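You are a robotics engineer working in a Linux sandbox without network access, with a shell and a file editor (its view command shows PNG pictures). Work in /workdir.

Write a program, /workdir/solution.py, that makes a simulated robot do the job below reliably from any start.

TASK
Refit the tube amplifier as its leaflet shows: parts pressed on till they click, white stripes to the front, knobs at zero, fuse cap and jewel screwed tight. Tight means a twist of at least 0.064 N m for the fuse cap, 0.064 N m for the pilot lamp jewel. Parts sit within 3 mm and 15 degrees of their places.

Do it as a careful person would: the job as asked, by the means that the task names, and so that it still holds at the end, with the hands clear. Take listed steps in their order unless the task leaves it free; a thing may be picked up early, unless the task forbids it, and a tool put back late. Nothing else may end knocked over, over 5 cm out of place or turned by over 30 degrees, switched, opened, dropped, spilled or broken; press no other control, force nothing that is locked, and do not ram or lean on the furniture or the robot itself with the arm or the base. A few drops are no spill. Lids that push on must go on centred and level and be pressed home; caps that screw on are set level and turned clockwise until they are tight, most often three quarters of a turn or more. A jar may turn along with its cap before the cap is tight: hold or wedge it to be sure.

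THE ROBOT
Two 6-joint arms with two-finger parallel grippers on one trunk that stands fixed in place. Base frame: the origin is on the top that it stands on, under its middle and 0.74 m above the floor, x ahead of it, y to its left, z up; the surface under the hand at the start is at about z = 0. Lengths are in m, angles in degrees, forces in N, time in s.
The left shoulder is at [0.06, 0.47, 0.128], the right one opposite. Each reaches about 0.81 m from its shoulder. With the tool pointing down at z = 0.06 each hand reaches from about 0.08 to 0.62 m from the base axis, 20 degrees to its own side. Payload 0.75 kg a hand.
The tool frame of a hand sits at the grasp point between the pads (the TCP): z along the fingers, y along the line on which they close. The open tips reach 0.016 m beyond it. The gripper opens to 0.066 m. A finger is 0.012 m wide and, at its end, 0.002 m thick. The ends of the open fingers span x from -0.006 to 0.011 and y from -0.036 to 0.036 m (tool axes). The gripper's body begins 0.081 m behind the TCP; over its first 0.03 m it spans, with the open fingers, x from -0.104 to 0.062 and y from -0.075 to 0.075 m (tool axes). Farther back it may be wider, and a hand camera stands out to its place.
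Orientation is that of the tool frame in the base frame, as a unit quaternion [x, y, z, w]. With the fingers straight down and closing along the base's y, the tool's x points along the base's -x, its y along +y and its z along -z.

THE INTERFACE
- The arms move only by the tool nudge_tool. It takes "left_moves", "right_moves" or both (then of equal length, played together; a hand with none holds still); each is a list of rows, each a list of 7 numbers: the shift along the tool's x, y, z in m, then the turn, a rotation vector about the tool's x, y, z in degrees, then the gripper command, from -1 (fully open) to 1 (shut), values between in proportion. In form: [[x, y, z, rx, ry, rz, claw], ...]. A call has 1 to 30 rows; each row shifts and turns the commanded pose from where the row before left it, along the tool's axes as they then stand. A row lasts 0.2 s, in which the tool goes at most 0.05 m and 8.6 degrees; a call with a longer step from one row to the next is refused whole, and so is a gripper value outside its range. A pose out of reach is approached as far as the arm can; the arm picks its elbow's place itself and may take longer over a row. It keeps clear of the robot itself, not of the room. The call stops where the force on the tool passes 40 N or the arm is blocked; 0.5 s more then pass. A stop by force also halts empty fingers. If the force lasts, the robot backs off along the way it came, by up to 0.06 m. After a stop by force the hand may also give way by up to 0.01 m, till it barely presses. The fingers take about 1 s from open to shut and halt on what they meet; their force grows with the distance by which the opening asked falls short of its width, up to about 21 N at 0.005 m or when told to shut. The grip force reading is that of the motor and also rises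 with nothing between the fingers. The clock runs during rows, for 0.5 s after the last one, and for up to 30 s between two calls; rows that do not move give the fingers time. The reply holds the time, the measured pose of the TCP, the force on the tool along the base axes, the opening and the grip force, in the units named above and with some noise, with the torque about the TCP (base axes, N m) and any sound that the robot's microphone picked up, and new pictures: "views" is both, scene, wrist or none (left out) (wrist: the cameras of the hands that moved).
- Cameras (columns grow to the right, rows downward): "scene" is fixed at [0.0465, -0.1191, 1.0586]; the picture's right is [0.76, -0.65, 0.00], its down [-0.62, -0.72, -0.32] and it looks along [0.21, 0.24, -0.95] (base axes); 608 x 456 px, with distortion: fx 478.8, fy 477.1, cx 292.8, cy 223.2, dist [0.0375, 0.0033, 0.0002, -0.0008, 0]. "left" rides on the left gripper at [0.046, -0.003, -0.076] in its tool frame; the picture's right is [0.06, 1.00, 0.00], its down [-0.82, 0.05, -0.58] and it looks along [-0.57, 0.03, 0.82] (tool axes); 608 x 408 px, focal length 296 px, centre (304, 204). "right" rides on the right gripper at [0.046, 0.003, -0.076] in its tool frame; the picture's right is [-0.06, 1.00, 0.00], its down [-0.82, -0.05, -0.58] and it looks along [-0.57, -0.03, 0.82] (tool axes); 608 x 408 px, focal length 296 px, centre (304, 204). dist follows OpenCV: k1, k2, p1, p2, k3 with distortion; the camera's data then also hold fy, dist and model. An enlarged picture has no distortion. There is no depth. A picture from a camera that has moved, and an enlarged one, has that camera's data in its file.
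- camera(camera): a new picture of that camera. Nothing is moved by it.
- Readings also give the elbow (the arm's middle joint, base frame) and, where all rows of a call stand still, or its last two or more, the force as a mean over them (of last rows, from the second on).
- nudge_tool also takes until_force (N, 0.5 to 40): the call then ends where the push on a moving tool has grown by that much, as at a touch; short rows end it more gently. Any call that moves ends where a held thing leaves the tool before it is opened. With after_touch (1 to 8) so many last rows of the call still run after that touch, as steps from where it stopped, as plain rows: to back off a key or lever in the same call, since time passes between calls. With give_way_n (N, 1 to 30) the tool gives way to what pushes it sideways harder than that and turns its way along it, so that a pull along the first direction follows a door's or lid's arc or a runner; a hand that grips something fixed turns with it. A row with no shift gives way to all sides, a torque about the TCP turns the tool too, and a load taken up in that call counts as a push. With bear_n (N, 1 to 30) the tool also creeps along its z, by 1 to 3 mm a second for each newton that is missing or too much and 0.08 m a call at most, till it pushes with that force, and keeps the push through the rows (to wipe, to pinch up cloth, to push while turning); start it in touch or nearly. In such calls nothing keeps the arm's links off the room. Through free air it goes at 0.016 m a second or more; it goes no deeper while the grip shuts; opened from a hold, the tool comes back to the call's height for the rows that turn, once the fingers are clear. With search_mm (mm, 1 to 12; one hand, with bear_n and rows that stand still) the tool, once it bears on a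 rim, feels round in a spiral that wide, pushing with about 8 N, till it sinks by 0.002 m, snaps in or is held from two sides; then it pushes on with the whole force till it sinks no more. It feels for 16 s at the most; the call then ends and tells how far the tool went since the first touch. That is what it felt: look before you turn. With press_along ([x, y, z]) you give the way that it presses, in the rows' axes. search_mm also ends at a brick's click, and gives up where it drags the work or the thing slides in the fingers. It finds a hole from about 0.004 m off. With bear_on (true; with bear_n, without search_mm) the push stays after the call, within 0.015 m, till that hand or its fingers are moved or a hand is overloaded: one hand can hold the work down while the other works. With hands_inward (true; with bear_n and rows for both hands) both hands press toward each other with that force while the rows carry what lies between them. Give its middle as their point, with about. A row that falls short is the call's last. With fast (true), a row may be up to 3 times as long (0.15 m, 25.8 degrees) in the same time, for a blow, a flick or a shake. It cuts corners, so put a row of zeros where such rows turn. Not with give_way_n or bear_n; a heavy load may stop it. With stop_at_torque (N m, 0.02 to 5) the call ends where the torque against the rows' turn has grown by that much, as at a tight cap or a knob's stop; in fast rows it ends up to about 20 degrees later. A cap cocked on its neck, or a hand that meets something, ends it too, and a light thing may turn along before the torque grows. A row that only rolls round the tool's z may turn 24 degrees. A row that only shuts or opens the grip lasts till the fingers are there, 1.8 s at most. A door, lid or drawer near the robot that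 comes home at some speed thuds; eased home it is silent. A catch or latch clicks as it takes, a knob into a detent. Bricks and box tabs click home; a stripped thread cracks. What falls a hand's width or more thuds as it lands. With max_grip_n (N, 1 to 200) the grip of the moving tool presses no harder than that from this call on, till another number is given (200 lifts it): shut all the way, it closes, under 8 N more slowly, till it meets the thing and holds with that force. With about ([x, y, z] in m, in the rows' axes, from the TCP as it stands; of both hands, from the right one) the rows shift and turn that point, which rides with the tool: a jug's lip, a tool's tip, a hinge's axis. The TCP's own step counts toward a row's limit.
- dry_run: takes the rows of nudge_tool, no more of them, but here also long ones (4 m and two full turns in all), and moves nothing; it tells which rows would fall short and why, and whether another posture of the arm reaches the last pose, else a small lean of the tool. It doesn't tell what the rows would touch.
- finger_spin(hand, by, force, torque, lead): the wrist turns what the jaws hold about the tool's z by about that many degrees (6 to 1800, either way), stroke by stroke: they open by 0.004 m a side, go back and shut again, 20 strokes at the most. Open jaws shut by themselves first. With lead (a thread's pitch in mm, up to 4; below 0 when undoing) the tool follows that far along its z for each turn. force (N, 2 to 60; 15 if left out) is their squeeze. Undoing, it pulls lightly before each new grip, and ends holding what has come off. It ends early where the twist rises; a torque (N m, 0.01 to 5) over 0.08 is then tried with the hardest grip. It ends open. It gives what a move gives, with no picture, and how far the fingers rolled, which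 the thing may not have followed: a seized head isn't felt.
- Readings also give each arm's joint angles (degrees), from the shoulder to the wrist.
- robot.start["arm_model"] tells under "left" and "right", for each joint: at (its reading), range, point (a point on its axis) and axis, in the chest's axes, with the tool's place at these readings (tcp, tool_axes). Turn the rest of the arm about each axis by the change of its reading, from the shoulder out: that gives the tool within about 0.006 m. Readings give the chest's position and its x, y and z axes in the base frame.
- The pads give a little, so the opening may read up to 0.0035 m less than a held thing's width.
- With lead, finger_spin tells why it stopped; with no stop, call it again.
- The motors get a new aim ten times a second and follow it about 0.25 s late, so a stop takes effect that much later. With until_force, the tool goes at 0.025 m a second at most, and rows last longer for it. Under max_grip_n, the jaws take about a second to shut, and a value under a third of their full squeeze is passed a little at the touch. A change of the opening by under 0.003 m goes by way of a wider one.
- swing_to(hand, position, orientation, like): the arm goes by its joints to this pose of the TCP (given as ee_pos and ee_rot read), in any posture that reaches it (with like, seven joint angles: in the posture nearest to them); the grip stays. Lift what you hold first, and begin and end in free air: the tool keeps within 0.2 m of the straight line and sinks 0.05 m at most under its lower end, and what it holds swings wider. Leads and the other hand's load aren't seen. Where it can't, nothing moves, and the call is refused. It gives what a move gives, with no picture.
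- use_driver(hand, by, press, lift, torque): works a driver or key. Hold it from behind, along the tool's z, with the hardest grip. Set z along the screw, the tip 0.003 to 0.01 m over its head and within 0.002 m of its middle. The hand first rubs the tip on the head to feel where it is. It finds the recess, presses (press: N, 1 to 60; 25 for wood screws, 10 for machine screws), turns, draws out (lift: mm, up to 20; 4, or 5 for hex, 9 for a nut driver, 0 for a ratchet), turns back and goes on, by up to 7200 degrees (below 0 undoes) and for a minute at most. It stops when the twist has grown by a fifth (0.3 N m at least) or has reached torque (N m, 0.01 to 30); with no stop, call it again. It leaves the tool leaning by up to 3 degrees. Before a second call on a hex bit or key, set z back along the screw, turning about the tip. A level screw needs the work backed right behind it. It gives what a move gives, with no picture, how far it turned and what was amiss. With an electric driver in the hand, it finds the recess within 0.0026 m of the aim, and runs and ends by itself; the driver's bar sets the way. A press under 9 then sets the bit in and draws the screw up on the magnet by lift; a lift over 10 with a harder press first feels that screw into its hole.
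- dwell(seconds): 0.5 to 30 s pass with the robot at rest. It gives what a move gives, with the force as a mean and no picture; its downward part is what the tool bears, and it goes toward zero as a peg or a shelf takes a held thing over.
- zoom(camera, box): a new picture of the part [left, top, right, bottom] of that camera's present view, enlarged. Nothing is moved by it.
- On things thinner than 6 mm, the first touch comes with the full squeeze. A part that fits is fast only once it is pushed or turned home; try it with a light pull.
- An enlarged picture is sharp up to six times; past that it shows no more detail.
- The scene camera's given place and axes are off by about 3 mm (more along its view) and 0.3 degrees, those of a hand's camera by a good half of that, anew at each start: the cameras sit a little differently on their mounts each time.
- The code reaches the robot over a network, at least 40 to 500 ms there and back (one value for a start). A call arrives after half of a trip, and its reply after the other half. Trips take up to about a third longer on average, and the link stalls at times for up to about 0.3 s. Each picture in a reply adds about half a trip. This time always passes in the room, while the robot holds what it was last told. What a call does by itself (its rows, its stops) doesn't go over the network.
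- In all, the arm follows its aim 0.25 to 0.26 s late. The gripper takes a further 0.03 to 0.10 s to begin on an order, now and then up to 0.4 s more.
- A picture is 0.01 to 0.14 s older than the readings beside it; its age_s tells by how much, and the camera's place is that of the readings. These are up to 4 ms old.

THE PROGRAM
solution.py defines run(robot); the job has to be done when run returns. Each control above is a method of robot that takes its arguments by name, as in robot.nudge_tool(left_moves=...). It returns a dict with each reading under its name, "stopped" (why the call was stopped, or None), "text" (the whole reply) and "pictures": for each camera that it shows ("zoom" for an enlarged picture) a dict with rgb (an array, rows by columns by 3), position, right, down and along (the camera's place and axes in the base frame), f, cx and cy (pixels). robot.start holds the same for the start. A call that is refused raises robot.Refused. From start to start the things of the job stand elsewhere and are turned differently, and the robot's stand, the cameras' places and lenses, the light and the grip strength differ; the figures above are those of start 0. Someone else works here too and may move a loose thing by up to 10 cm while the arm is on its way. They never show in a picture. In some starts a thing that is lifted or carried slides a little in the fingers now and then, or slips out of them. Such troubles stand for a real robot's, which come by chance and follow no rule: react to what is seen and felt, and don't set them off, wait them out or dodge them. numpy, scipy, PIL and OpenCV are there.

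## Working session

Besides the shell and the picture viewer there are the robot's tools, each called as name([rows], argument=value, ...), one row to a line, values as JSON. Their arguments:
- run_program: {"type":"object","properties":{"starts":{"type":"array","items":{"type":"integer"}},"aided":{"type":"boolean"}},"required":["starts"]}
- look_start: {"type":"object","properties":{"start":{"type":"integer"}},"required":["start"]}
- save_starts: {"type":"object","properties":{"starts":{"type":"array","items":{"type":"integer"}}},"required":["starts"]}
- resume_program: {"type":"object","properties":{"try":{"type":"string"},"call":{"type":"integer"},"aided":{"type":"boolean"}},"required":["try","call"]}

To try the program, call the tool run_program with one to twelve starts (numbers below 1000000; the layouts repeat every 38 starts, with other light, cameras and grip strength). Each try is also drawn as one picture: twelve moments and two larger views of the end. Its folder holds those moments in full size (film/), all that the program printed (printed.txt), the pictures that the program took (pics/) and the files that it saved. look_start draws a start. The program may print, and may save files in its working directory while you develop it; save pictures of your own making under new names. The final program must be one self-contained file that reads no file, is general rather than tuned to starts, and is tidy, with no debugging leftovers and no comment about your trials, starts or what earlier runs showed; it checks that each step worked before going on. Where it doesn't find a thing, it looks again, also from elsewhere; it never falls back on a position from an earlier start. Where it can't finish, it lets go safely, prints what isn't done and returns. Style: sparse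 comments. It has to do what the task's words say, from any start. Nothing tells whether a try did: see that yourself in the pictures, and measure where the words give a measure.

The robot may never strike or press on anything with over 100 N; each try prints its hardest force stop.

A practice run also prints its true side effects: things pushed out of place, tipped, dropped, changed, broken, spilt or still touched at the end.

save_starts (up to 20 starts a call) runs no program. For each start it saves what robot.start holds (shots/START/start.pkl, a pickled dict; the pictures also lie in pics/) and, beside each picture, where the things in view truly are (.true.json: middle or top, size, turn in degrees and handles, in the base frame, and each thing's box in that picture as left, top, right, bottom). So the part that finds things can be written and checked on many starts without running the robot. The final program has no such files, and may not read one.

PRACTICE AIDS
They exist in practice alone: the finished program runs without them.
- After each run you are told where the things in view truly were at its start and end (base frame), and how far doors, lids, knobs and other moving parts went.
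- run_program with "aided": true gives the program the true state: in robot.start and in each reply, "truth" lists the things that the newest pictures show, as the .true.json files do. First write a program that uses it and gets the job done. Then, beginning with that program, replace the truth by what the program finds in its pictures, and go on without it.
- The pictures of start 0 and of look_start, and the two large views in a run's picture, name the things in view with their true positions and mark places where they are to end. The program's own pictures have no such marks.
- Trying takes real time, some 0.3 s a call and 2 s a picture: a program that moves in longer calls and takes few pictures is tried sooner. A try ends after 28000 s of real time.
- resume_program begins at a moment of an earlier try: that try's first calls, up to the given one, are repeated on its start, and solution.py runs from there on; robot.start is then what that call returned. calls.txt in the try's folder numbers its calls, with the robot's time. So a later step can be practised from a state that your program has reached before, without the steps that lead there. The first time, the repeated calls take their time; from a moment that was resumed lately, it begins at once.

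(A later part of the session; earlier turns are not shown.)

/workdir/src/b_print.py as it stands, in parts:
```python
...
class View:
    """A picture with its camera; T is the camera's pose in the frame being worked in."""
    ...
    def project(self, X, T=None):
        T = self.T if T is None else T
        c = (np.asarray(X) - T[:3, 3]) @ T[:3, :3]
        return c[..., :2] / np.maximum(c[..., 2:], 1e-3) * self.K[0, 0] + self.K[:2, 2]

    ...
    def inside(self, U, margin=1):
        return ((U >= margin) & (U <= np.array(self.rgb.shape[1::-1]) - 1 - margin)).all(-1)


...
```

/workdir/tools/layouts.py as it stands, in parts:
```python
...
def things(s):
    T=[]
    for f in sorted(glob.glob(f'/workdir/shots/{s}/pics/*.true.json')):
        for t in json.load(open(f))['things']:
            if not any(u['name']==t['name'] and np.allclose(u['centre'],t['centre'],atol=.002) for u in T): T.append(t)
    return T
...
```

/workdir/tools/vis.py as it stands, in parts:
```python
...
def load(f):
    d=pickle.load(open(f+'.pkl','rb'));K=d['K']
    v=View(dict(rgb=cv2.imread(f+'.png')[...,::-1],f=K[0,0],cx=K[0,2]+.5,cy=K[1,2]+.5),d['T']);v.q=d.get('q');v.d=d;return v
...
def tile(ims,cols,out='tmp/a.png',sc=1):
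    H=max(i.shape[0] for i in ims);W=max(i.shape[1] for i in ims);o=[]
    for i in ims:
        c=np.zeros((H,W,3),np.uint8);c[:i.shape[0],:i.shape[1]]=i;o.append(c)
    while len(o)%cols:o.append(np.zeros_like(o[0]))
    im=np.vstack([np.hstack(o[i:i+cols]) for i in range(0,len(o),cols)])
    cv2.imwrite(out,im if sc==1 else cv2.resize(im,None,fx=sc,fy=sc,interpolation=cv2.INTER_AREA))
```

```bash
cd /workdir && cat tmp/common.py tmp/e.py tools/layouts.py tools/vis.py tools/grid.py tools/prof.py tools/mk.sh tools/dev.sh; ls runs shots | head -80; df -h /workdir | tail -1
```

```text
def aimat(arm,target,yaw,pitch,dist,slant):
    R=downward(rad(yaw),rad(pitch));eye=target-dist*rz(rad(yaw))@[np.sin(rad(slant)),0,-np.cos(rad(slant))]
    return pose(R,eye-R@arm.mount[:3,3])
def ball(arm,p,r):
    c=apply(inv(arm.tool()@arm.eye()),p);return c+r*np.r_[np.eye(3),-np.eye(3)]
def load_cell(c,f,resume=False):
    c.chassis,A,S=pickle.load(open(f,'rb'))
    for a,x in zip(c.arms,A):
        a.errors,a.mount=x[:2]
        if resume: a.aim,a.claw,a.bias=x[2:5]
    c.sightings=[(c.arms[s[0]],)+s[1:] for s in S]

DATA=[]
def state(a,tag,T=None):
    r=a.reply;g=lambda k:np.array(r[a.side+'_'+k])
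    DATA.append((tag,a.sign,a.q.copy(),a.nearest(a.aim,a.q),g('wrist_force'),g('torque'),a.width))
    extra=[l for l in r['text'].split('\n') if not any(l.startswith(k) for k in ('t:','left_','right_','chest','left joints','right joints'))]
    log(tag,'t%.1f'%r['t'],'p',a.tool()[:3,3]*1000,'' if T is None else 'err %s %s'%(deg(gap(a.tool(),T)[:3]),gap(a.tool(),T)[3:]*1000),'F',g('wrist_force'),'w%.1f'%(a.width*1000),g('gripper_force'),r['stopped'] or '',' '.join(extra)[:300])

def resumed(robot,d):
    if 'left' not in robot.start.get('pictures',{}) or 'right' not in robot.start['pictures']:
        pics={k:robot.camera(camera=k)['pictures'][k] for k in ('left','right')}
        st=robot.dwell(seconds=.5);st['pictures']=pics;robot.start=st
    c=Cell(robot);load_cell(c,'/workdir/runs/%s/cell.pkl'%d,True);return c

XYZ=np.c_[np.zeros((3,3)),np.diag([.004,.004,.002])]
def closeup(a,kind,P,tag):
    sh=SHAPES[kind];X=apply(P,[[x,y,z] for x in(-1,1) for y in(-1,1) for z in(0,1)]*np.array([sh.radius+.004,sh.radius+.004,sh.height]))
    v=a.zoom(apply(inv(a.tool()@a.eye()),X),.3);keep(tag,v,P=P,H=a.tool(),kind=kind);return v
def pick(c,a,kind,p,yaw,hg,tag,pitch=0,mark=False,off=.0015):
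    sh=SHAPES[kind];P=pose(p=p);rack=p[2]>.003 and kind!='shield';S=RACKED.get(kind,sh) if rack else sh
    grasp=lambda P:pose(downward(rad(yaw),rad(pitch)),P[:3,3]+[0,0,hg])@pose(p=[-off,0,0])
    T=grasp(P);a.follow([a.joints(pose(T[:3,:3],[*T[:2,3],.2]))]);a.grip(2*sh.radius+.014)
    V=[]
    for i,h in enumerate((.06,.0)):
        a.line(moved(grasp(P),[0,0,sh.height-hg+.022+h]),.02,rest=2);V.append(closeup(a,kind,P,tag+'_look%d'%i))
        P,s=fit(V,S,P,XYZ,'rack' if rack else 'bench',.019-p[2] if rack else 0);log(tag,'fit',P[:3,3]*1000,s)
    if mark: P,s=find_mark(V,kind,P);log('mark',deg(np.arctan2(P[1,0],P[0,0])),s)
    T=grasp(P);a.line(T,.006,rest=1);state(a,'down',T);a.settle(T,np.zeros(3),.001);state(a,'settled',T)
    G=inv(a.tool())@P;a.grip(0);state(a,'grip',T)
    a.line(moved(a.tool(),[0,0,.025]),.004,rest=1);state(a,'lift')
    a.line(pose(T[:3,:3],[*T[:2,3],.14+hg]),.02,rest=1)
    return inhand(a,kind,G,tag+'_lift')
def inhand(a,kind,G,tag):
    H=a.tool();P=H@G;v=closeup(a,kind,P,tag);x,y,z=H[:3,:3].T;arm=P[:3,3]-H[:3,3]
    ax=[np.r_[0,0,0,x*.002],np.r_[0,0,0,y*.001],np.r_[0,0,0,z*.003],np.r_[y,np.cross(y,arm)]*.05]
    Q,s=fit([v],SHAPES[kind],P,ax);G2=inv(H)@Q;log(tag,'inhand',G2[:3,3]*1000,'d',gap(G2,G)*[57.3,57.3,57.3,1e3,1e3,1e3],s);return G2
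def trimmed(a,T,tip,hold,dead=.0003):
    q=a.joints(T,-rad(2));goal=apply(T,tip);q[hold]=a.q[hold]
    for _ in range(2):
        miss,J=jacobian(lambda x:apply(a.tool(x),tip)-goal,q);q[3:5]-=np.linalg.lstsq(J[:2,3:5],miss[:2],rcond=None)[0]
    for j in(3,4,5):
        if abs(q[j]-a.q[j])*.25<dead:q[j]=a.q[j]
    return q
def align(a,T,tip,within):
    for k in range(9):
        miss=apply(a.tool(),tip)-apply(T,tip)
        if norm(miss[:2])<within*(1+k/8) and abs(miss[2])<.002: return k
        if norm(miss[:2])>.003 or norm(gap(a.tool(),T)[:2])>rad(1.2): a.line(T,.003,rest=1)
        else: a.follow([trimmed(a,T,tip,[0] if abs(miss[2])>.002 else [0,1,2],.6*within)],.003,rest=1)
    return 9
def reach(a,T,z):
    for p in range(0,60,5):
        n=unit(np.r_[T[:2,3]-shoulder(a.sign)[:2],0]);q=a.joints(pose(turn(np.cross(n,UP)*rad(p))@T[:3,:3],[*T[:2,3],z]))
        if q is not None: return q
def hover(c,a,kind,G,S,tag,h=.003):
    T=S@inv(G);a.follow([reach(a,T,max(.2,T[2,3]+.08))]);a.follow([reach(a,T,T[2,3]+.04)],.02)
    a.line(moved(T,[0,0,.012]),.015,rest=2);state(a,'hover',moved(T,[0,0,.012]))
    v=a.look();keep(tag+'_wide',v);Tc=c.sight(a,v)
    if Tc is not None:
        D=v.T@inv(c.chassis@Tc);log('pnp shift',(apply(D,S[:3,3])-S[:3,3])*1000);S=D@S
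    G=inhand(a,kind,G,tag+'_hover');T=S@inv(G)
    a.line(moved(T,[0,0,h]),.003,rest=1)
    k=align(a,moved(T,[0,0,h]),G[:3,3],.0004);log('align',k,tipat(a,G,S))
    return G,S
def tipat(a,G,S): return (apply(a.tool(),G[:3,3])-S[:3,3])*1000
def plunge(a,G,S,depth,step=.003,**k):
    T=a.tool();a.line(moved(T,[0,0,-depth-tipat(a,G,S)[2]/1000]),step,rest=1,free=False,**k);state(a,'plunge %.0f tip %s'%(depth*1000,tipat(a,G,S)))
    return a.reply['text']
def capture(a,kind,G,S,tag,offs,depth=.007):
    for i,r in enumerate(offs):
        d=rz(i*2.1)@[r/1000,0,0];T=moved(S@inv(G),d+[0,0,.003])
        a.line(moved(T,[0,0,.006]),.004);a.line(T,.003,rest=1);align(a,T,G[:3,3],.0004);t=tipat(a,G,S);log('-- offset %.1f'%norm(t[:2]),t)
        plunge(a,G,S,depth)
        a.line(moved(a.tool(),[0,0,.012]),.004,rest=1,free=False);state(a,'up');G=inhand(a,kind,G,tag+'_c%d'%i)
    T=moved(S@inv(G),[0,0,.003]);a.line(moved(T,[0,0,.006]),.004);a.line(T,.003,rest=1);align(a,T,G[:3,3],.0004);log('final',tipat(a,G,S))
    return G
def seat(a,G,S,depths,pushes=(5,10,15,20,25)):
    for d in depths:
        if 'heard' in plunge(a,G,S,d): return
    for f in pushes:
        a.line(moved(a.tool(),[0,0,-.001]),.003,rest=2,free=False,push=f);state(a,'push %d tip %s'%(f,tipat(a,G,S)))
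        if 'heard' in a.reply['text']: return
def relax(a):
    a.send(a.between(a.nearest(a.aim,a.q),a.q+a.bias-a.droop(a.q),.004))
def leave(a,kind,tag,up=.06):
    keep(tag+'_in',a.look());relax(a);state(a,'relax');a.grip(2*SHAPES[kind].radius+.012);state(a,'open');a.line(moved(a.tool(),[0,0,up]),.01,rest=1);keep(tag+'_out',a.look())
    a.follow([reach(a,a.tool(),.22)])
def run(robot):
    t0=time.process_time();c=Cell(robot);V=[];sight=c.sight
    def spy(arm,view,rough=False):
        T=sight(arm,view,rough);V.append((arm,view,'learn' if rough else 'ring',T is not None));return T
    c.sight=spy
    c.learn();log('learn',len(c.sightings),c.chassis[:2,3],deg(np.arctan2(c.chassis[1,0],c.chassis[0,0])),time.process_time()-t0)
    for a in c.arms:
        for i,(r,z,p,azs) in enumerate([(.17,.25,0,(0,45,90)),(.3,.23,0,(85,55,25,-5)),(.42,.23,10,(-5,20,45,70)),(.52,.25,25,(65,45,25,5))]):
            for az in azs:
                yaw=rad(az)*a.sign;q=a.joints(pose(downward(yaw,rad(p)),shoulder(a.sign)*[1,1,0]+rz(yaw)@[r,0,z]))
                if q is None: log('no reach',a.side,r,az);continue
                ok=a.follow([q],rest=3)
                if not ok: log('stopped',a.side,r,az,a.reply['stopped'])
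                c.sight(a,a.look())
        a.follow([c.parked(a)])
    c.calibrate();log('all',len(c.sightings),time.process_time()-t0)
    for a in c.arms: a.follow([rad([-50,-45,105,0,85,0])])
    out=[dict(rgb=cv2.imencode('.png',v.rgb)[1],K=v.K,T=a.tool(v.q)@a.eye(),q=v.q,side=a.side,tag=tag,pnp=ok) for a,v,tag,ok in V]
    pic=robot.start['pictures']['scene'];sc=View(pic,reported(pic));W,H=pic['rgb'].shape[1::-1]
    def tile(lo,size,tag):
        z=robot.zoom(camera='scene',box=[int(lo[0]),int(lo[1]),int(lo[0]+size[0]),int(lo[1]+size[1])])['pictures']['zoom'];v=View(z,reported(z))
        out.append(dict(rgb=cv2.imencode('.png',v.rgb)[1],K=v.K,T=v.T,q=None,side='scene',tag=tag,pnp=False))
    size=np.array([W,H])/3.;tile(np.clip(sc.project(c.chassis[:3,3])-size/2,0,[W,H]-size),size,'deck')
    size=np.array([W,H])/2.6
    for i in range(3):
        for j in range(3): tile(([W,H]-size)*[i/2,j/2],size,'tile')
    pickle.dump(dict(chassis=c.chassis,views=out,errors=[a.errors for a in c.arms],mounts=[a.mount for a in c.arms]),open('survey.pkl','wb'));save_cell(c)
    import resource;log('mem',resource.getrusage(0).ru_maxrss/1000,time.process_time()-t0)
import json,glob,numpy as np
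def things(s):
    T=[]
    for f in sorted(glob.glob(f'/workdir/shots/{s}/pics/*.true.json')):
        for t in json.load(open(f))['things']:
            if not any(u['name']==t['name'] and np.allclose(u['centre'],t['centre'],atol=.002) for u in T): T.append(t)
    return T
if __name__=='__main__':
    from collections import Counter,defaultdict
    D=defaultdict(list)
    for s in range(38):
        for t in things(s):
            p=np.array(t['centre']);dl,dr=np.hypot(p[0]-.06,p[1]-.47),np.hypot(p[0]-.06,p[1]+.47)
            D[t['name']].append((s,p[0],p[1],dl,dr,t['yaw'],t.get('tilt',0)))
    for k,v in D.items():
        v=np.array(v,float);m=np.minimum(v[:,3],v[:,4])
        print(k,len(v),'x',v[:,1].min(),v[:,1].max(),'y',v[:,2].min(),v[:,2].max(),'min dist pct',np.round(np.percentile(m,[0,10,50,75,90,100]),3),'>.57:',(m>.57).sum(),'left far',(v[:,3]>.57).sum(),'right far',(v[:,4]>.57).sum())
    import cv2
    im=np.full((1000,1500,3),255,np.uint8);P=lambda x,y:(int(750-y*1400),int(980-x*1400))
    col={'tube shield':(0,0,0),'filter capacitor':(255,0,0),'amplifier knob':(0,160,0),'pilot bulb':(0,200,255),'fuse cap':(128,0,128),'pilot lamp jewel':(0,0,255),'tube amplifier chassis':(255,255,0),'cartridge fuse':(200,200,0)}
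    for k,v in D.items():
        for r in v:
            cv2.circle(im,P(r[1],r[2]),4,col.get(k,(180,180,180)),-1)
            if min(r[3],r[4])>.57 and k in col: cv2.putText(im,str(r[0]),P(r[1],r[2]),0,.4,col[k])
    for y in (.47,-.47):
        for r in(.57,.67): cv2.circle(im,P(.06,y),int(r*1400),(150,150,150))
    cv2.imwrite('/workdir/tmp/a.png',im)
import sys; sys.path.insert(0,'/workdir/tools')
from amp import *
def load(f):
    d=pickle.load(open(f+'.pkl','rb'));K=d['K']
    v=View(dict(rgb=cv2.imread(f+'.png')[...,::-1],f=K[0,0],cx=K[0,2]+.5,cy=K[1,2]+.5),d['T']);v.q=d.get('q');v.d=d;return v
def rect(v,o,ex,ey,xr,yr,s,grid=10,gain=1):
    """plane picture: x range xr, y range yr (mm, y up), s px/mm"""
    o,ex,ey=map(lambda a:np.array(a,float),(o,ex,ey))
    xs=np.arange(xr[0],xr[1],1/s);ys=np.arange(yr[1],yr[0],-1/s)
    X=o+(xs[None,:,None]*ex+ys[:,None,None]*ey)/1000;U=v.project(X).astype(np.float32)
    im=cv2.remap(v.rgb,U[...,0],U[...,1],cv2.INTER_LINEAR);im=np.clip(255*(im/255).clip(0)**gain,0,255).astype(np.uint8)[...,::-1].copy();ov=im.copy()
    for x in range(int(np.ceil(xr[0]/grid)*grid),int(xr[1]),grid):
        cv2.line(ov,(round((x-xr[0])*s),0),(round((x-xr[0])*s),len(im)),(0,255,0) if x else (0,0,255))
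    for y in range(int(np.ceil(yr[0]/grid)*grid),int(yr[1]),grid):
        cv2.line(ov,(0,round((yr[1]-y)*s)),(im.shape[1],round((yr[1]-y)*s)),(0,255,0) if y else (0,0,255))
    im=cv2.addWeighted(im,.7,ov,.3,0)
    for x in range(int(np.ceil(xr[0]/grid)*grid),int(xr[1]),grid*2): cv2.putText(im,str(x),(round((x-xr[0])*s)+1,len(im)-4),0,.38,(0,255,255))
    for y in range(int(np.ceil(yr[0]/grid)*grid),int(yr[1]),grid): cv2.putText(im,str(y),(0,round((yr[1]-y)*s)-1),0,.38,(0,255,255))
    return im
def tile(ims,cols,out='tmp/a.png',sc=1):
    H=max(i.shape[0] for i in ims);W=max(i.shape[1] for i in ims);o=[]
    for i in ims:
        c=np.zeros((H,W,3),np.uint8);c[:i.shape[0],:i.shape[1]]=i;o.append(c)
    while len(o)%cols:o.append(np.zeros_like(o[0]))
    im=np.vstack([np.hstack(o[i:i+cols]) for i in range(0,len(o),cols)])
    cv2.imwrite(out,im if sc==1 else cv2.resize(im,None,fx=sc,fy=sc,interpolation=cv2.INTER_AREA))
import cv2,numpy as np,sys
# grid.py out cols flip scale files...
out,cols,flip,sc=sys.argv[1],int(sys.argv[2]),int(sys.argv[3]),float(sys.argv[4])
ims=[cv2.imread(f) for f in sys.argv[5:]]
H=max(i.shape[0] for i in ims);W=max(i.shape[1] for i in ims)
o=[]
for f,i in zip(sys.argv[5:],ims):
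    if flip: i=i[::-1,::-1]
    c=np.zeros((H,W,3),np.uint8);c[:i.shape[0],:i.shape[1]]=i
    if sc!=1: c=cv2.resize(c,None,fx=sc,fy=sc,interpolation=cv2.INTER_AREA if sc<1 else cv2.INTER_CUBIC)
    cv2.putText(c,f.split('/')[-1][:-4],(3,14),0,0.5,(0,255,255),1);o.append(c)
while len(o)%cols:o.append(np.zeros_like(o[0]))
cv2.imwrite(out,np.vstack([np.hstack(o[i:i+cols]) for i in range(0,len(o),cols)]))
import sys; sys.path.insert(0,'/workdir/tools')
from vis import *
R='/workdir/runs/014_start15/';R9='/workdir/runs/009_start15/'
SETS=dict(power=([.4585,.3872,.006],[R+'pow0',R+'pow1',R+'pow2',R9+'pow']),
 rectifier=([.4585,.281,.006],[R+'rec0',R+'rec1',R+'rec_pow2',R+'rec_rec2',R9+'rec']),
 capacitor=([.202,.341,0],[R+'cap0',R+'cap1',R9+'cap2']),
 preamp=([.35,.387,.013],[R+'pre0',R+'pre1',R9+'pre']),
 shield=([.492,-.130,.003],[R+'shield_jew2',R9+'shield',R+'shield_jew0']),
 bulb=([.172,.104,0],[R+'bulb1',R+'bulb2']),
 fuse=([.296,.281,.004],[R+'fuse0',R+'fuse_pre1',R9+'fuse']),
 jewel=([.429,-.187,0.002],[R+'jew0',R+'jew1',R+'jew2']),
 cap=([.32,-.17,0],[R+'fcap0',R+'fcap1',R+'fcap2',R9+'fcap']),
 knob=([.428,-.145,0],[R+'knob_jew0',R+'knob_jew2',R9+'jew']))
def outline(shape,v,P,sp):
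    e=apply(inv(P),v.T[:3,3]);F=P@pose(rz(np.arctan2(e[1],e[0])))
    X,N,a,b,run=shape.edges(np.array([norm(e[:2]),0,e[2]]),sp)
    return apply(F,X),N@F[:3,:3].T,a,b,run
def draw(shape,v,P,crop=True,sc=1,sp=.001):
    X,N,a,b,_=outline(shape,v,P,sp);U=v.project(X)
    im=np.clip(255*(v.rgb/255)**.7,0,255).astype(np.uint8)[...,::-1].copy()
    lo=np.maximum(U.min(0)-25,0).astype(int) if crop else np.zeros(2,int);hi=(U.max(0)+25).astype(int) if crop else np.array([608,408])
    im=cv2.resize(im[lo[1]:hi[1],lo[0]:hi[0]],None,fx=sc,fy=sc,interpolation=cv2.INTER_CUBIC)
    for u in (U-lo+.5)*sc-.5: cv2.circle(im,tuple(np.round(u*16).astype(int).tolist()),12,(0,255,0),-1,cv2.LINE_AA,4)
    return im[::-1,::-1]
def grad(v):
    L=cv2.GaussianBlur(np.log(v.rgb+12),(0,0),1.);return cv2.Sobel(L,-1,1,0)/8,cv2.Sobel(L,-1,0,1)/8
def escore(shape,v,P,G,shifts,sp=.001):
    X,N,a,b,_=outline(shape,v,P,sp);U=v.project(X);n=unit(v.project(X+1e-4*N)-U)
    W=(U[None]+shifts[:,None]).astype(np.float32)
    g=sum(cv2.remap(G[i],W[...,0],W[...,1],cv2.INTER_LINEAR)*n[None,:,i,None] for i in (0,1))
    m=norm(g,axis=2);return (m/(m+.04)).sum(1)
#!/bin/sh
cd /workdir; cat src/[a-y]*.py src/z_dev.py tmp/common.py > tools/amp.py; cat tools/amp.py ${1:-tmp/e.py} > solution.py; python -c "import ast;ast.parse(open('solution.py').read())"
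#!/bin/sh
for d in /workdir/runs/$1*; do echo == $d; grep -v -E '^(up|down|settled|lift|hover|left_|right_|chest|t:|left j|right j)' $d/dev.txt | sed -E 's/ t[0-9.]+ p \[[^]]*\]//' | cut -c1-200; tail -3 $d/printed.txt; done
runs:
002_start1
004_start0
005_start0
006_start0
006_start15
007_start0
008_start15
009_start15
010_start15
011_start15
012_start15
013_start0
013_start15
014_start15
015_start15
016_start15
017_start15
018_start129
018_start167
018_start205
018_start53
018_start91
019_start91
020_start91
021_start91
022_start91
023_start91
024_start91
025_start1
025_start13
025_start16
025_start23

shots:
0
1
10
11
12
13
14
15
16
17
18
19
2
20
21
22
23
24
25
26
27
28
29
3
30
31
32
33
34
35
36
37
4
5
6
7
8
9
/dev/vda        252G  2.5G   79G   3% /
```

```bash
cd /workdir && cat > tools/surv.py <<'EOF'
import sys,glob; sys.path.insert(0,'/workdir/tools')
from vis import *
from layouts import things
def survey(s,run='*'):
    f=sorted(glob.glob(f'/workdir/runs/{run}_start{s}/survey.pkl'))[-1];d=pickle.load(open(f,'rb'));V=[]
    for x in d['views']:
        K=x['K'];v=View(dict(rgb=cv2.imdecode(x['rgb'],1),f=K[0,0],cx=K[0,2]+.5,cy=K[1,2]+.5),x['T'],x['q']);v.side,v.tag=x['side'],x['tag'];V.append(v)
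    d['views']=V;d['dir']=f.rsplit('/',1)[0];return d
EOF
python - <<'EOF'
import sys; sys.path.insert(0,'/workdir/tools')
from surv import *
d=survey(16)
V=[v for v in d['views'] if v.tag=='ring']
print(len(V),[ (v.side,v.tag) for v in d['views'] if v.tag!='ring'].__len__())
tile([v.rgb[::-1,::-1,::-1] for v in V],5,'tmp/a.png',.55)
V=[v for v in d['views'] if v.side=='scene']
tile([v.rgb[...,::-1] for v in V],4,'tmp/b.png',.7)
print([v.rgb.shape for v in V][:2])
EOF
```

```text
30 26
[(454, 608, 3), (454, 608, 3)]
```

View /workdir/tmp/a.png

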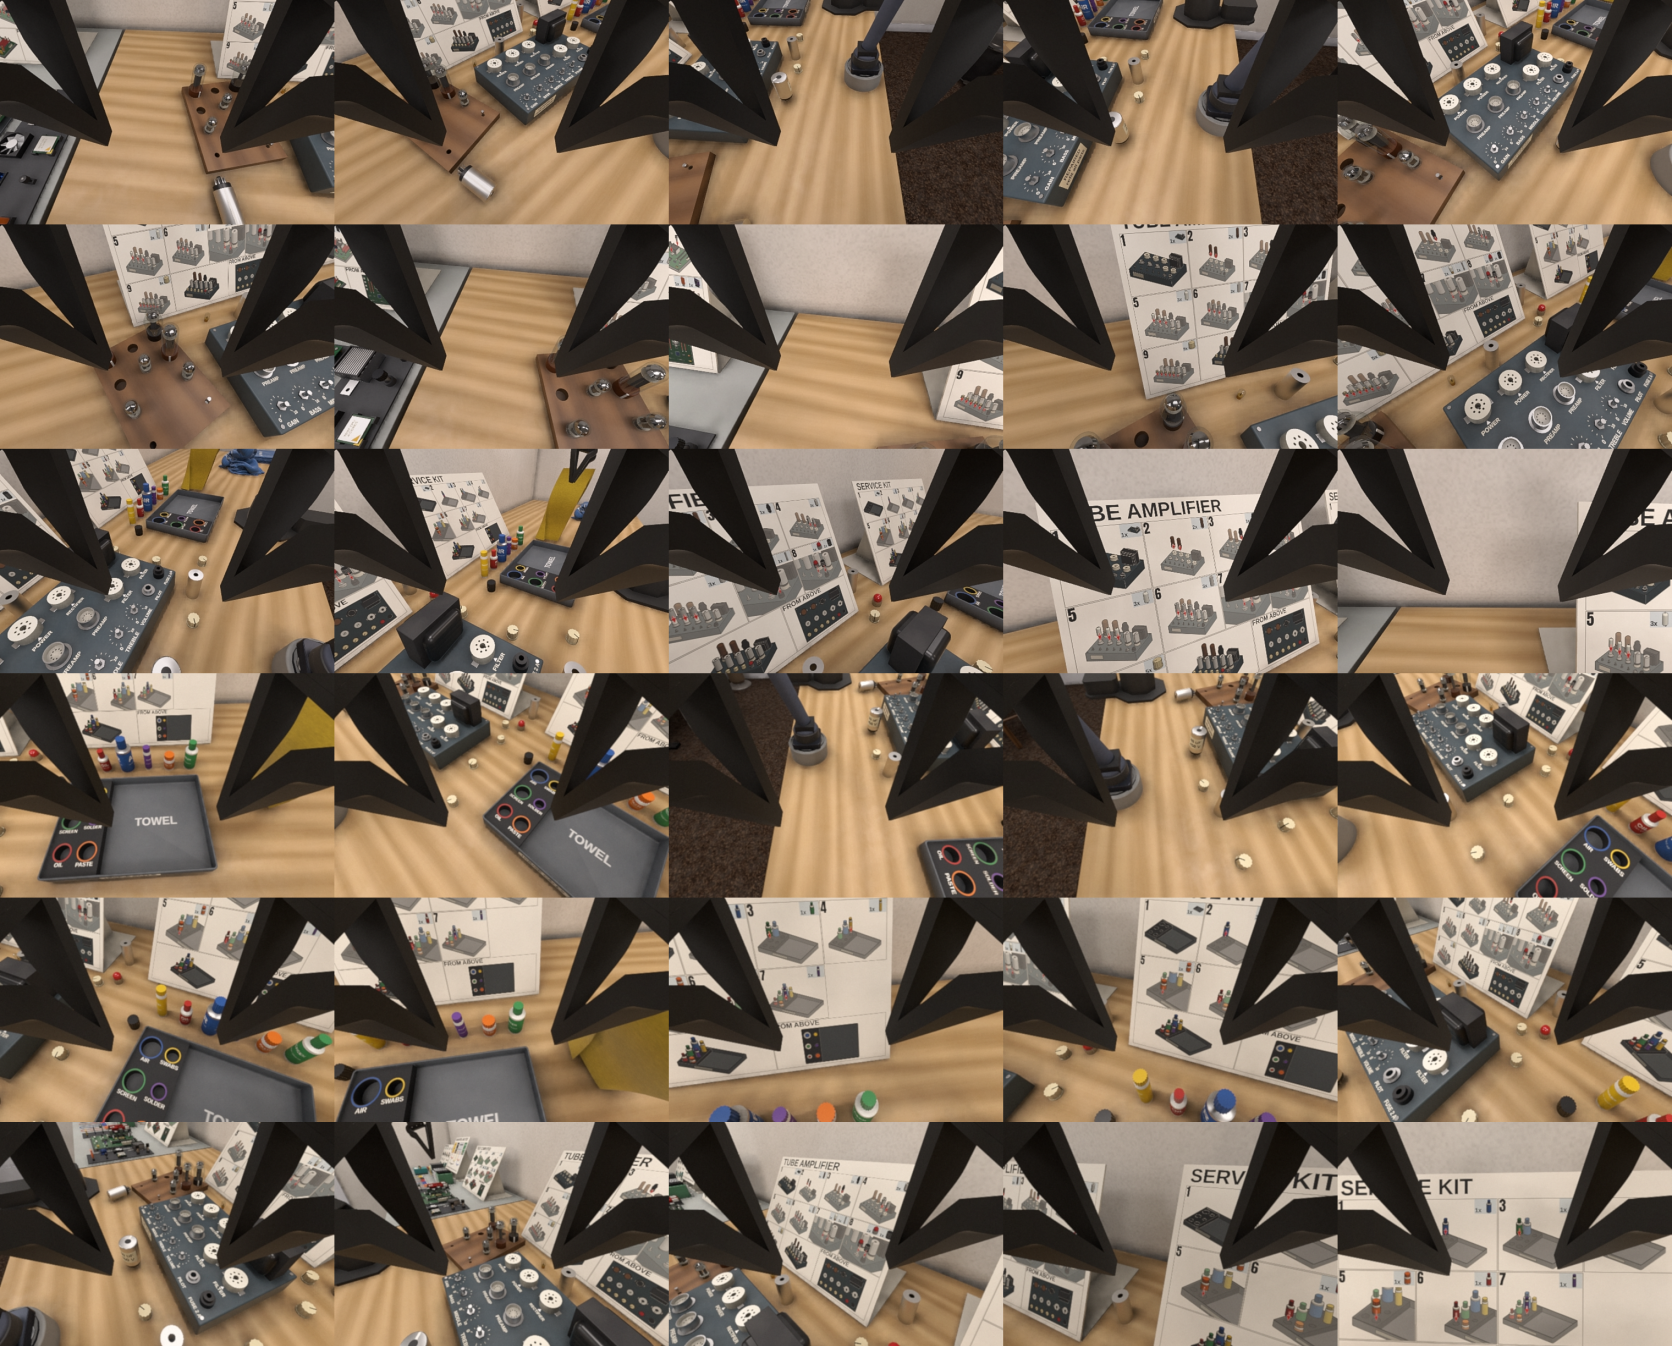

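View /workdir/tmp/b.png

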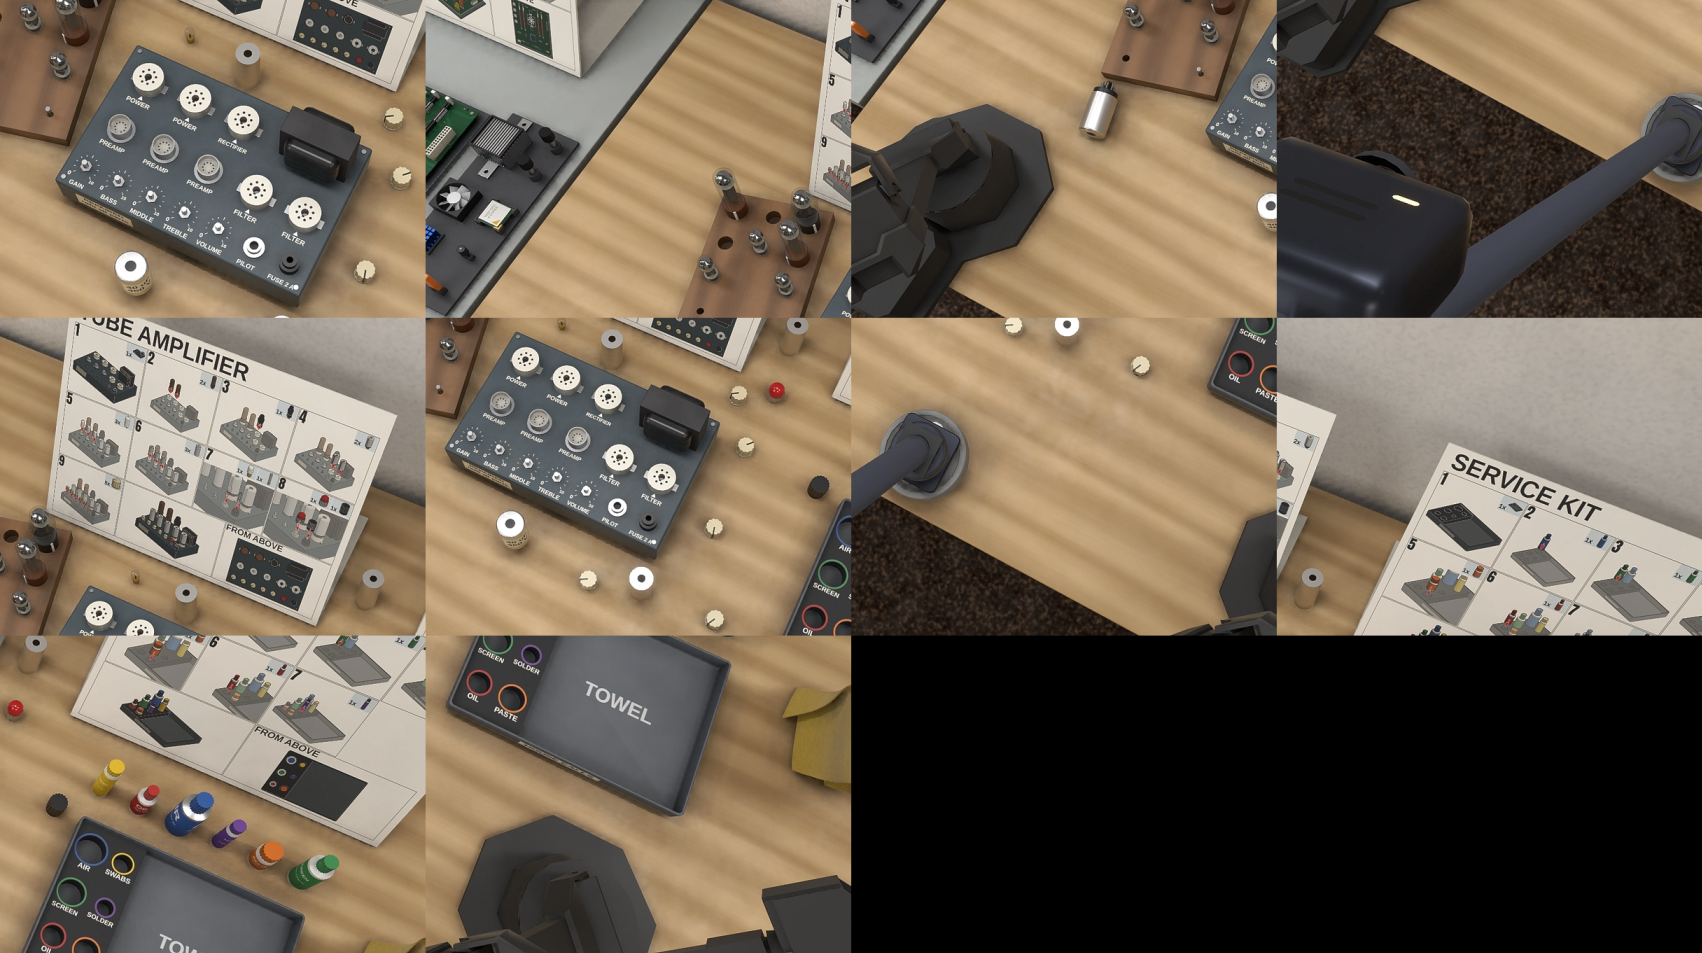

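```bash
cd /workdir && cat >> tools/surv.py <<'EOF'
def ortho(v,z=0,s=1.,xr=(0,720),yr=(-450,620)):
    xs=np.arange(xr[1],xr[0],-1/s);ys=np.arange(yr[1],yr[0],-1/s)
    X=np.stack(np.broadcast_arrays(xs[:,None]/1000,ys[None]/1000,z),-1);U=v.project(X).astype(np.float32)
    return cv2.remap(v.rgb,U[...,0],U[...,1],cv2.INTER_LINEAR),v.inside(U)
def mosaic(V,**k):
    out=None
    for v in V:
        im,m=ortho(v,**k)
        if out is None: out=np.zeros_like(im)
        out[m]=im[m]
    return out
EOF
python - <<'EOF'
import sys; sys.path.insert(0,'/workdir/tools')
from surv import *
o=[]
for s in (1,13,16,23):
    d=survey(s);V=[v for v in d['views'] if v.tag=='tile'];print(V[0].T[:3,3])
    o.append(mosaic(V,s=.9)[...,::-1])
tile(o,2,'tmp/a.png')
EOF
```

```text
[ 0.02 -0.85  0.48]
[-0.    0.3   1.37]
[-0.02 -0.17  1.07]
[-0.27  0.19  1.34]
```

View /workdir/tmp/a.png

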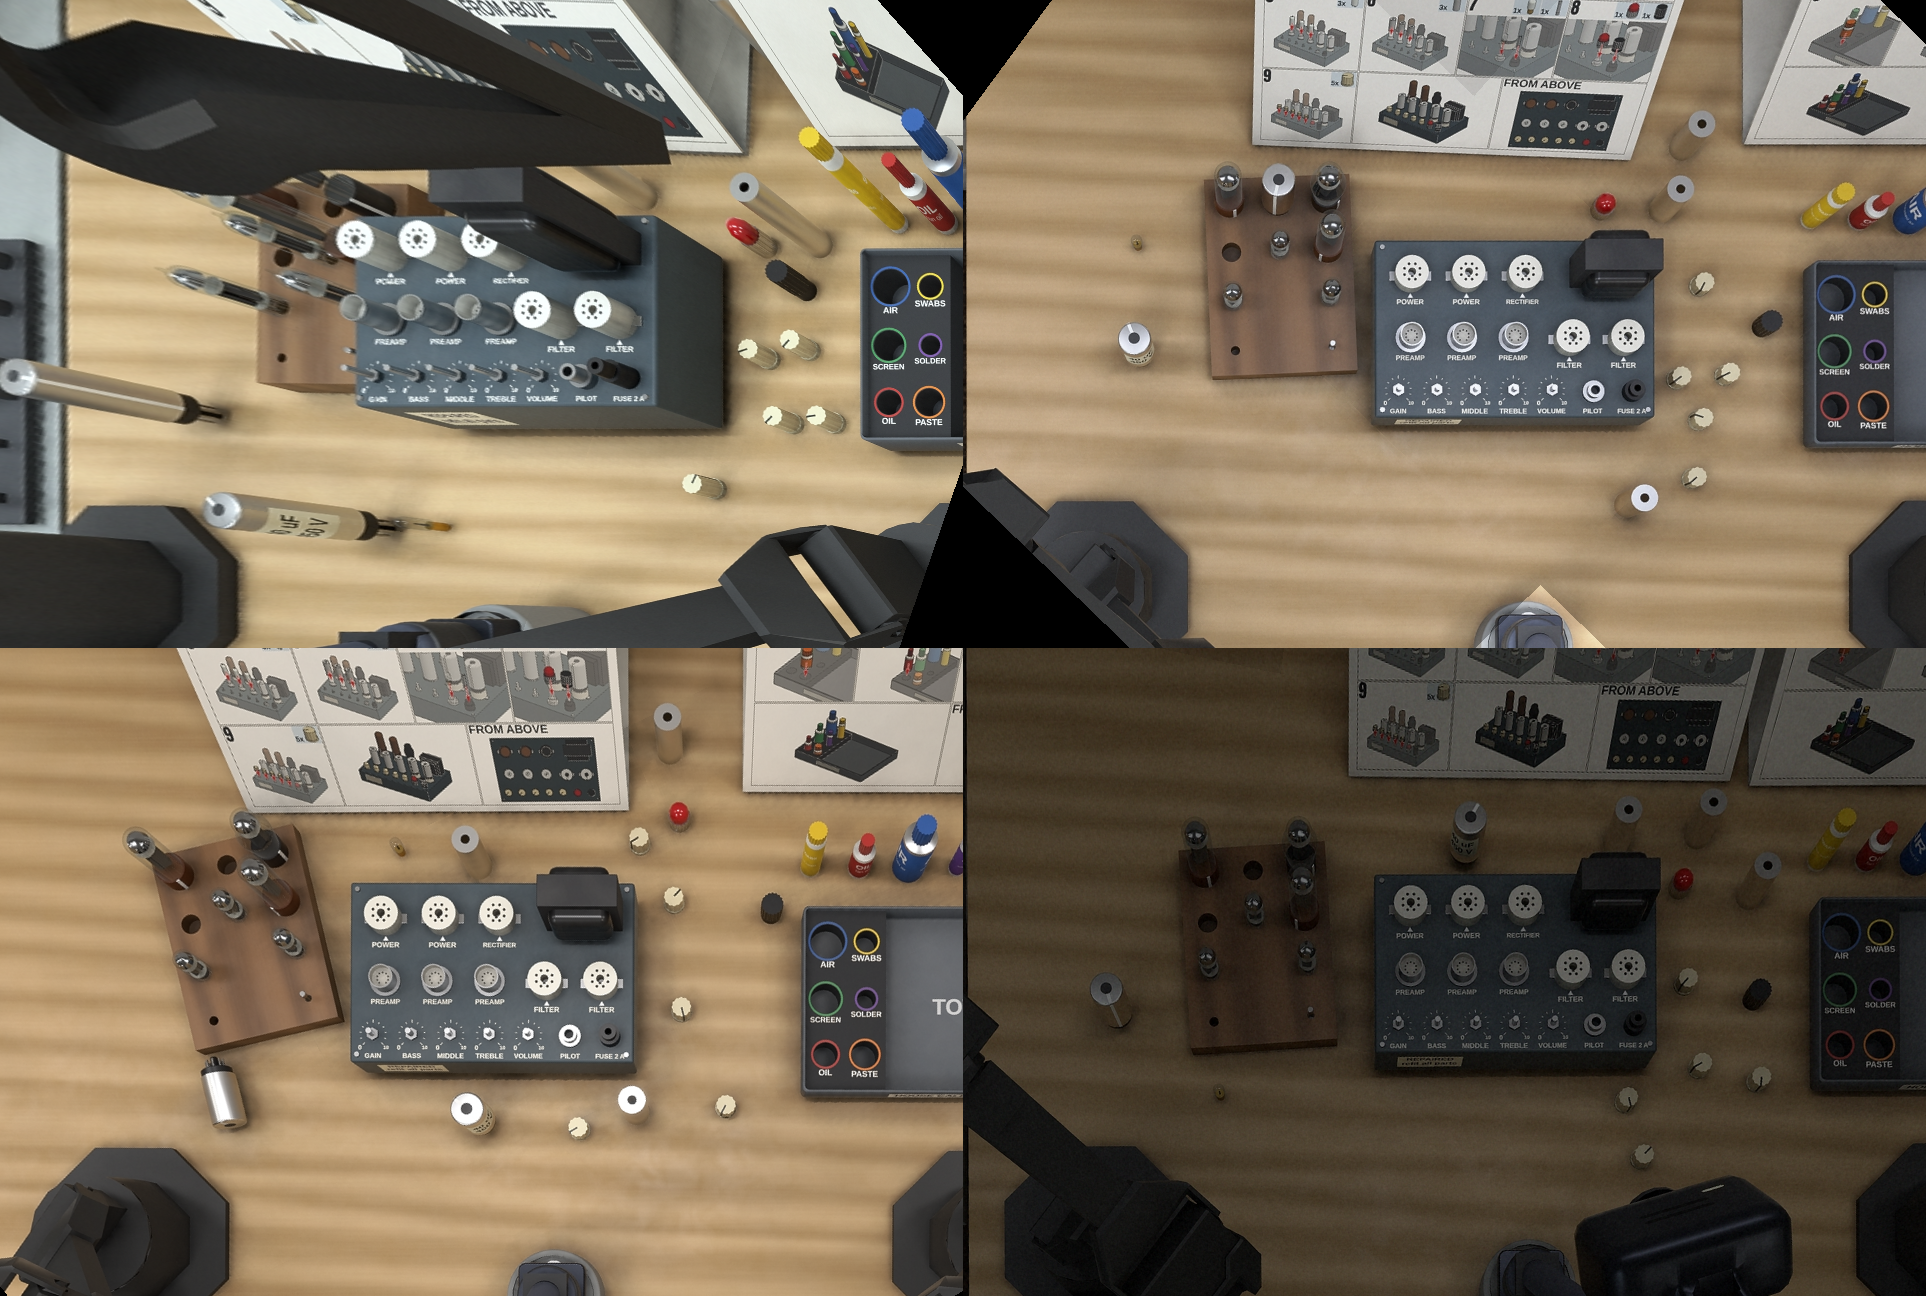

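```bash
cd /workdir && python - <<'EOF'
import sys; sys.path.insert(0,'/workdir/tools')
from layouts import *
import numpy as np
from collections import defaultdict
D=defaultdict(list)
for s in range(38):
    for t in things(s): D[t['name']].append(t)
for k,v in D.items():
    c=np.array([t['centre'] for t in v]);print(k,len(v),c.min(0),c.max(0),v[0].get('size'),np.round(np.percentile([t['yaw'] for t in v],[0,50,100])))
print(D['tube amplifier chassis'][0])
EOF
cat runs/025_start16/printed.txt | tail -5; ls runs/025_start16 runs/025_start16/film; python tools/grid.py tmp/a.png 6 0 0.5 $(for s in 0 2 3 4 5 6 7 8 9 10 11 12 14 17 18 19 20 21 22 24 25 26 27 28; do ls shots/$s/pics/*scene.png; done)
```

```text
cartridge fuse 28 [0.229 0.166 0.02 ] [0.33  0.302 0.02 ] [0.006, 0.006, 0.032] [ 73.  90. 112.]
power tube 76 [0.291 0.164 0.057] [0.493 0.414 0.057] [0.032, 0.032, 0.101] [-142.  -95.  -48.]
rectifier tube 38 [0.343 0.163 0.052] [0.492 0.311 0.052] [0.038, 0.038, 0.092] [-57. -40. -18.]
filter capacitor 76 [ 0.084 -0.056  0.017] [0.625 0.494 0.044] [0.035, 0.035, 0.076] [-177.  -43.  173.]
preamp tube 114 [0.238 0.165 0.042] [0.436 0.405 0.042] [0.022, 0.022, 0.057] [-107.  -50.   12.]
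tube shield 112 [ 0.09  -0.307  0.032] [0.648 0.179 0.032] [0.029, 0.028, 0.063] [-177.  -30.  179.]
amplifier knob 163 [ 0.136 -0.313  0.01 ] [ 0.501 -0.004  0.01 ] [0.021, 0.021, 0.019] [-177.  -76.  174.]
pilot bulb 1 [0.176 0.004 0.014] [0.176 0.004 0.014] [0.012, 0.012, 0.028] [20. 20. 20.]
runs/025_start16:
calls.txt
cell.pkl
dev.txt
film
film.png
pics
printed.txt
solution.py
survey.pkl

runs/025_start16/film:
00_0s.png
01_14s.png
02_29s.png
03_44s.png
04_59s.png
05_73s.png
06_85s.png
07_98s.png
08_112s.png
09_127s.png
10_142s.png
11_156s.pngTraceback (most recent call last):
  File "<stdin>", line 10, in <module>
IndexError: list index out of range
```

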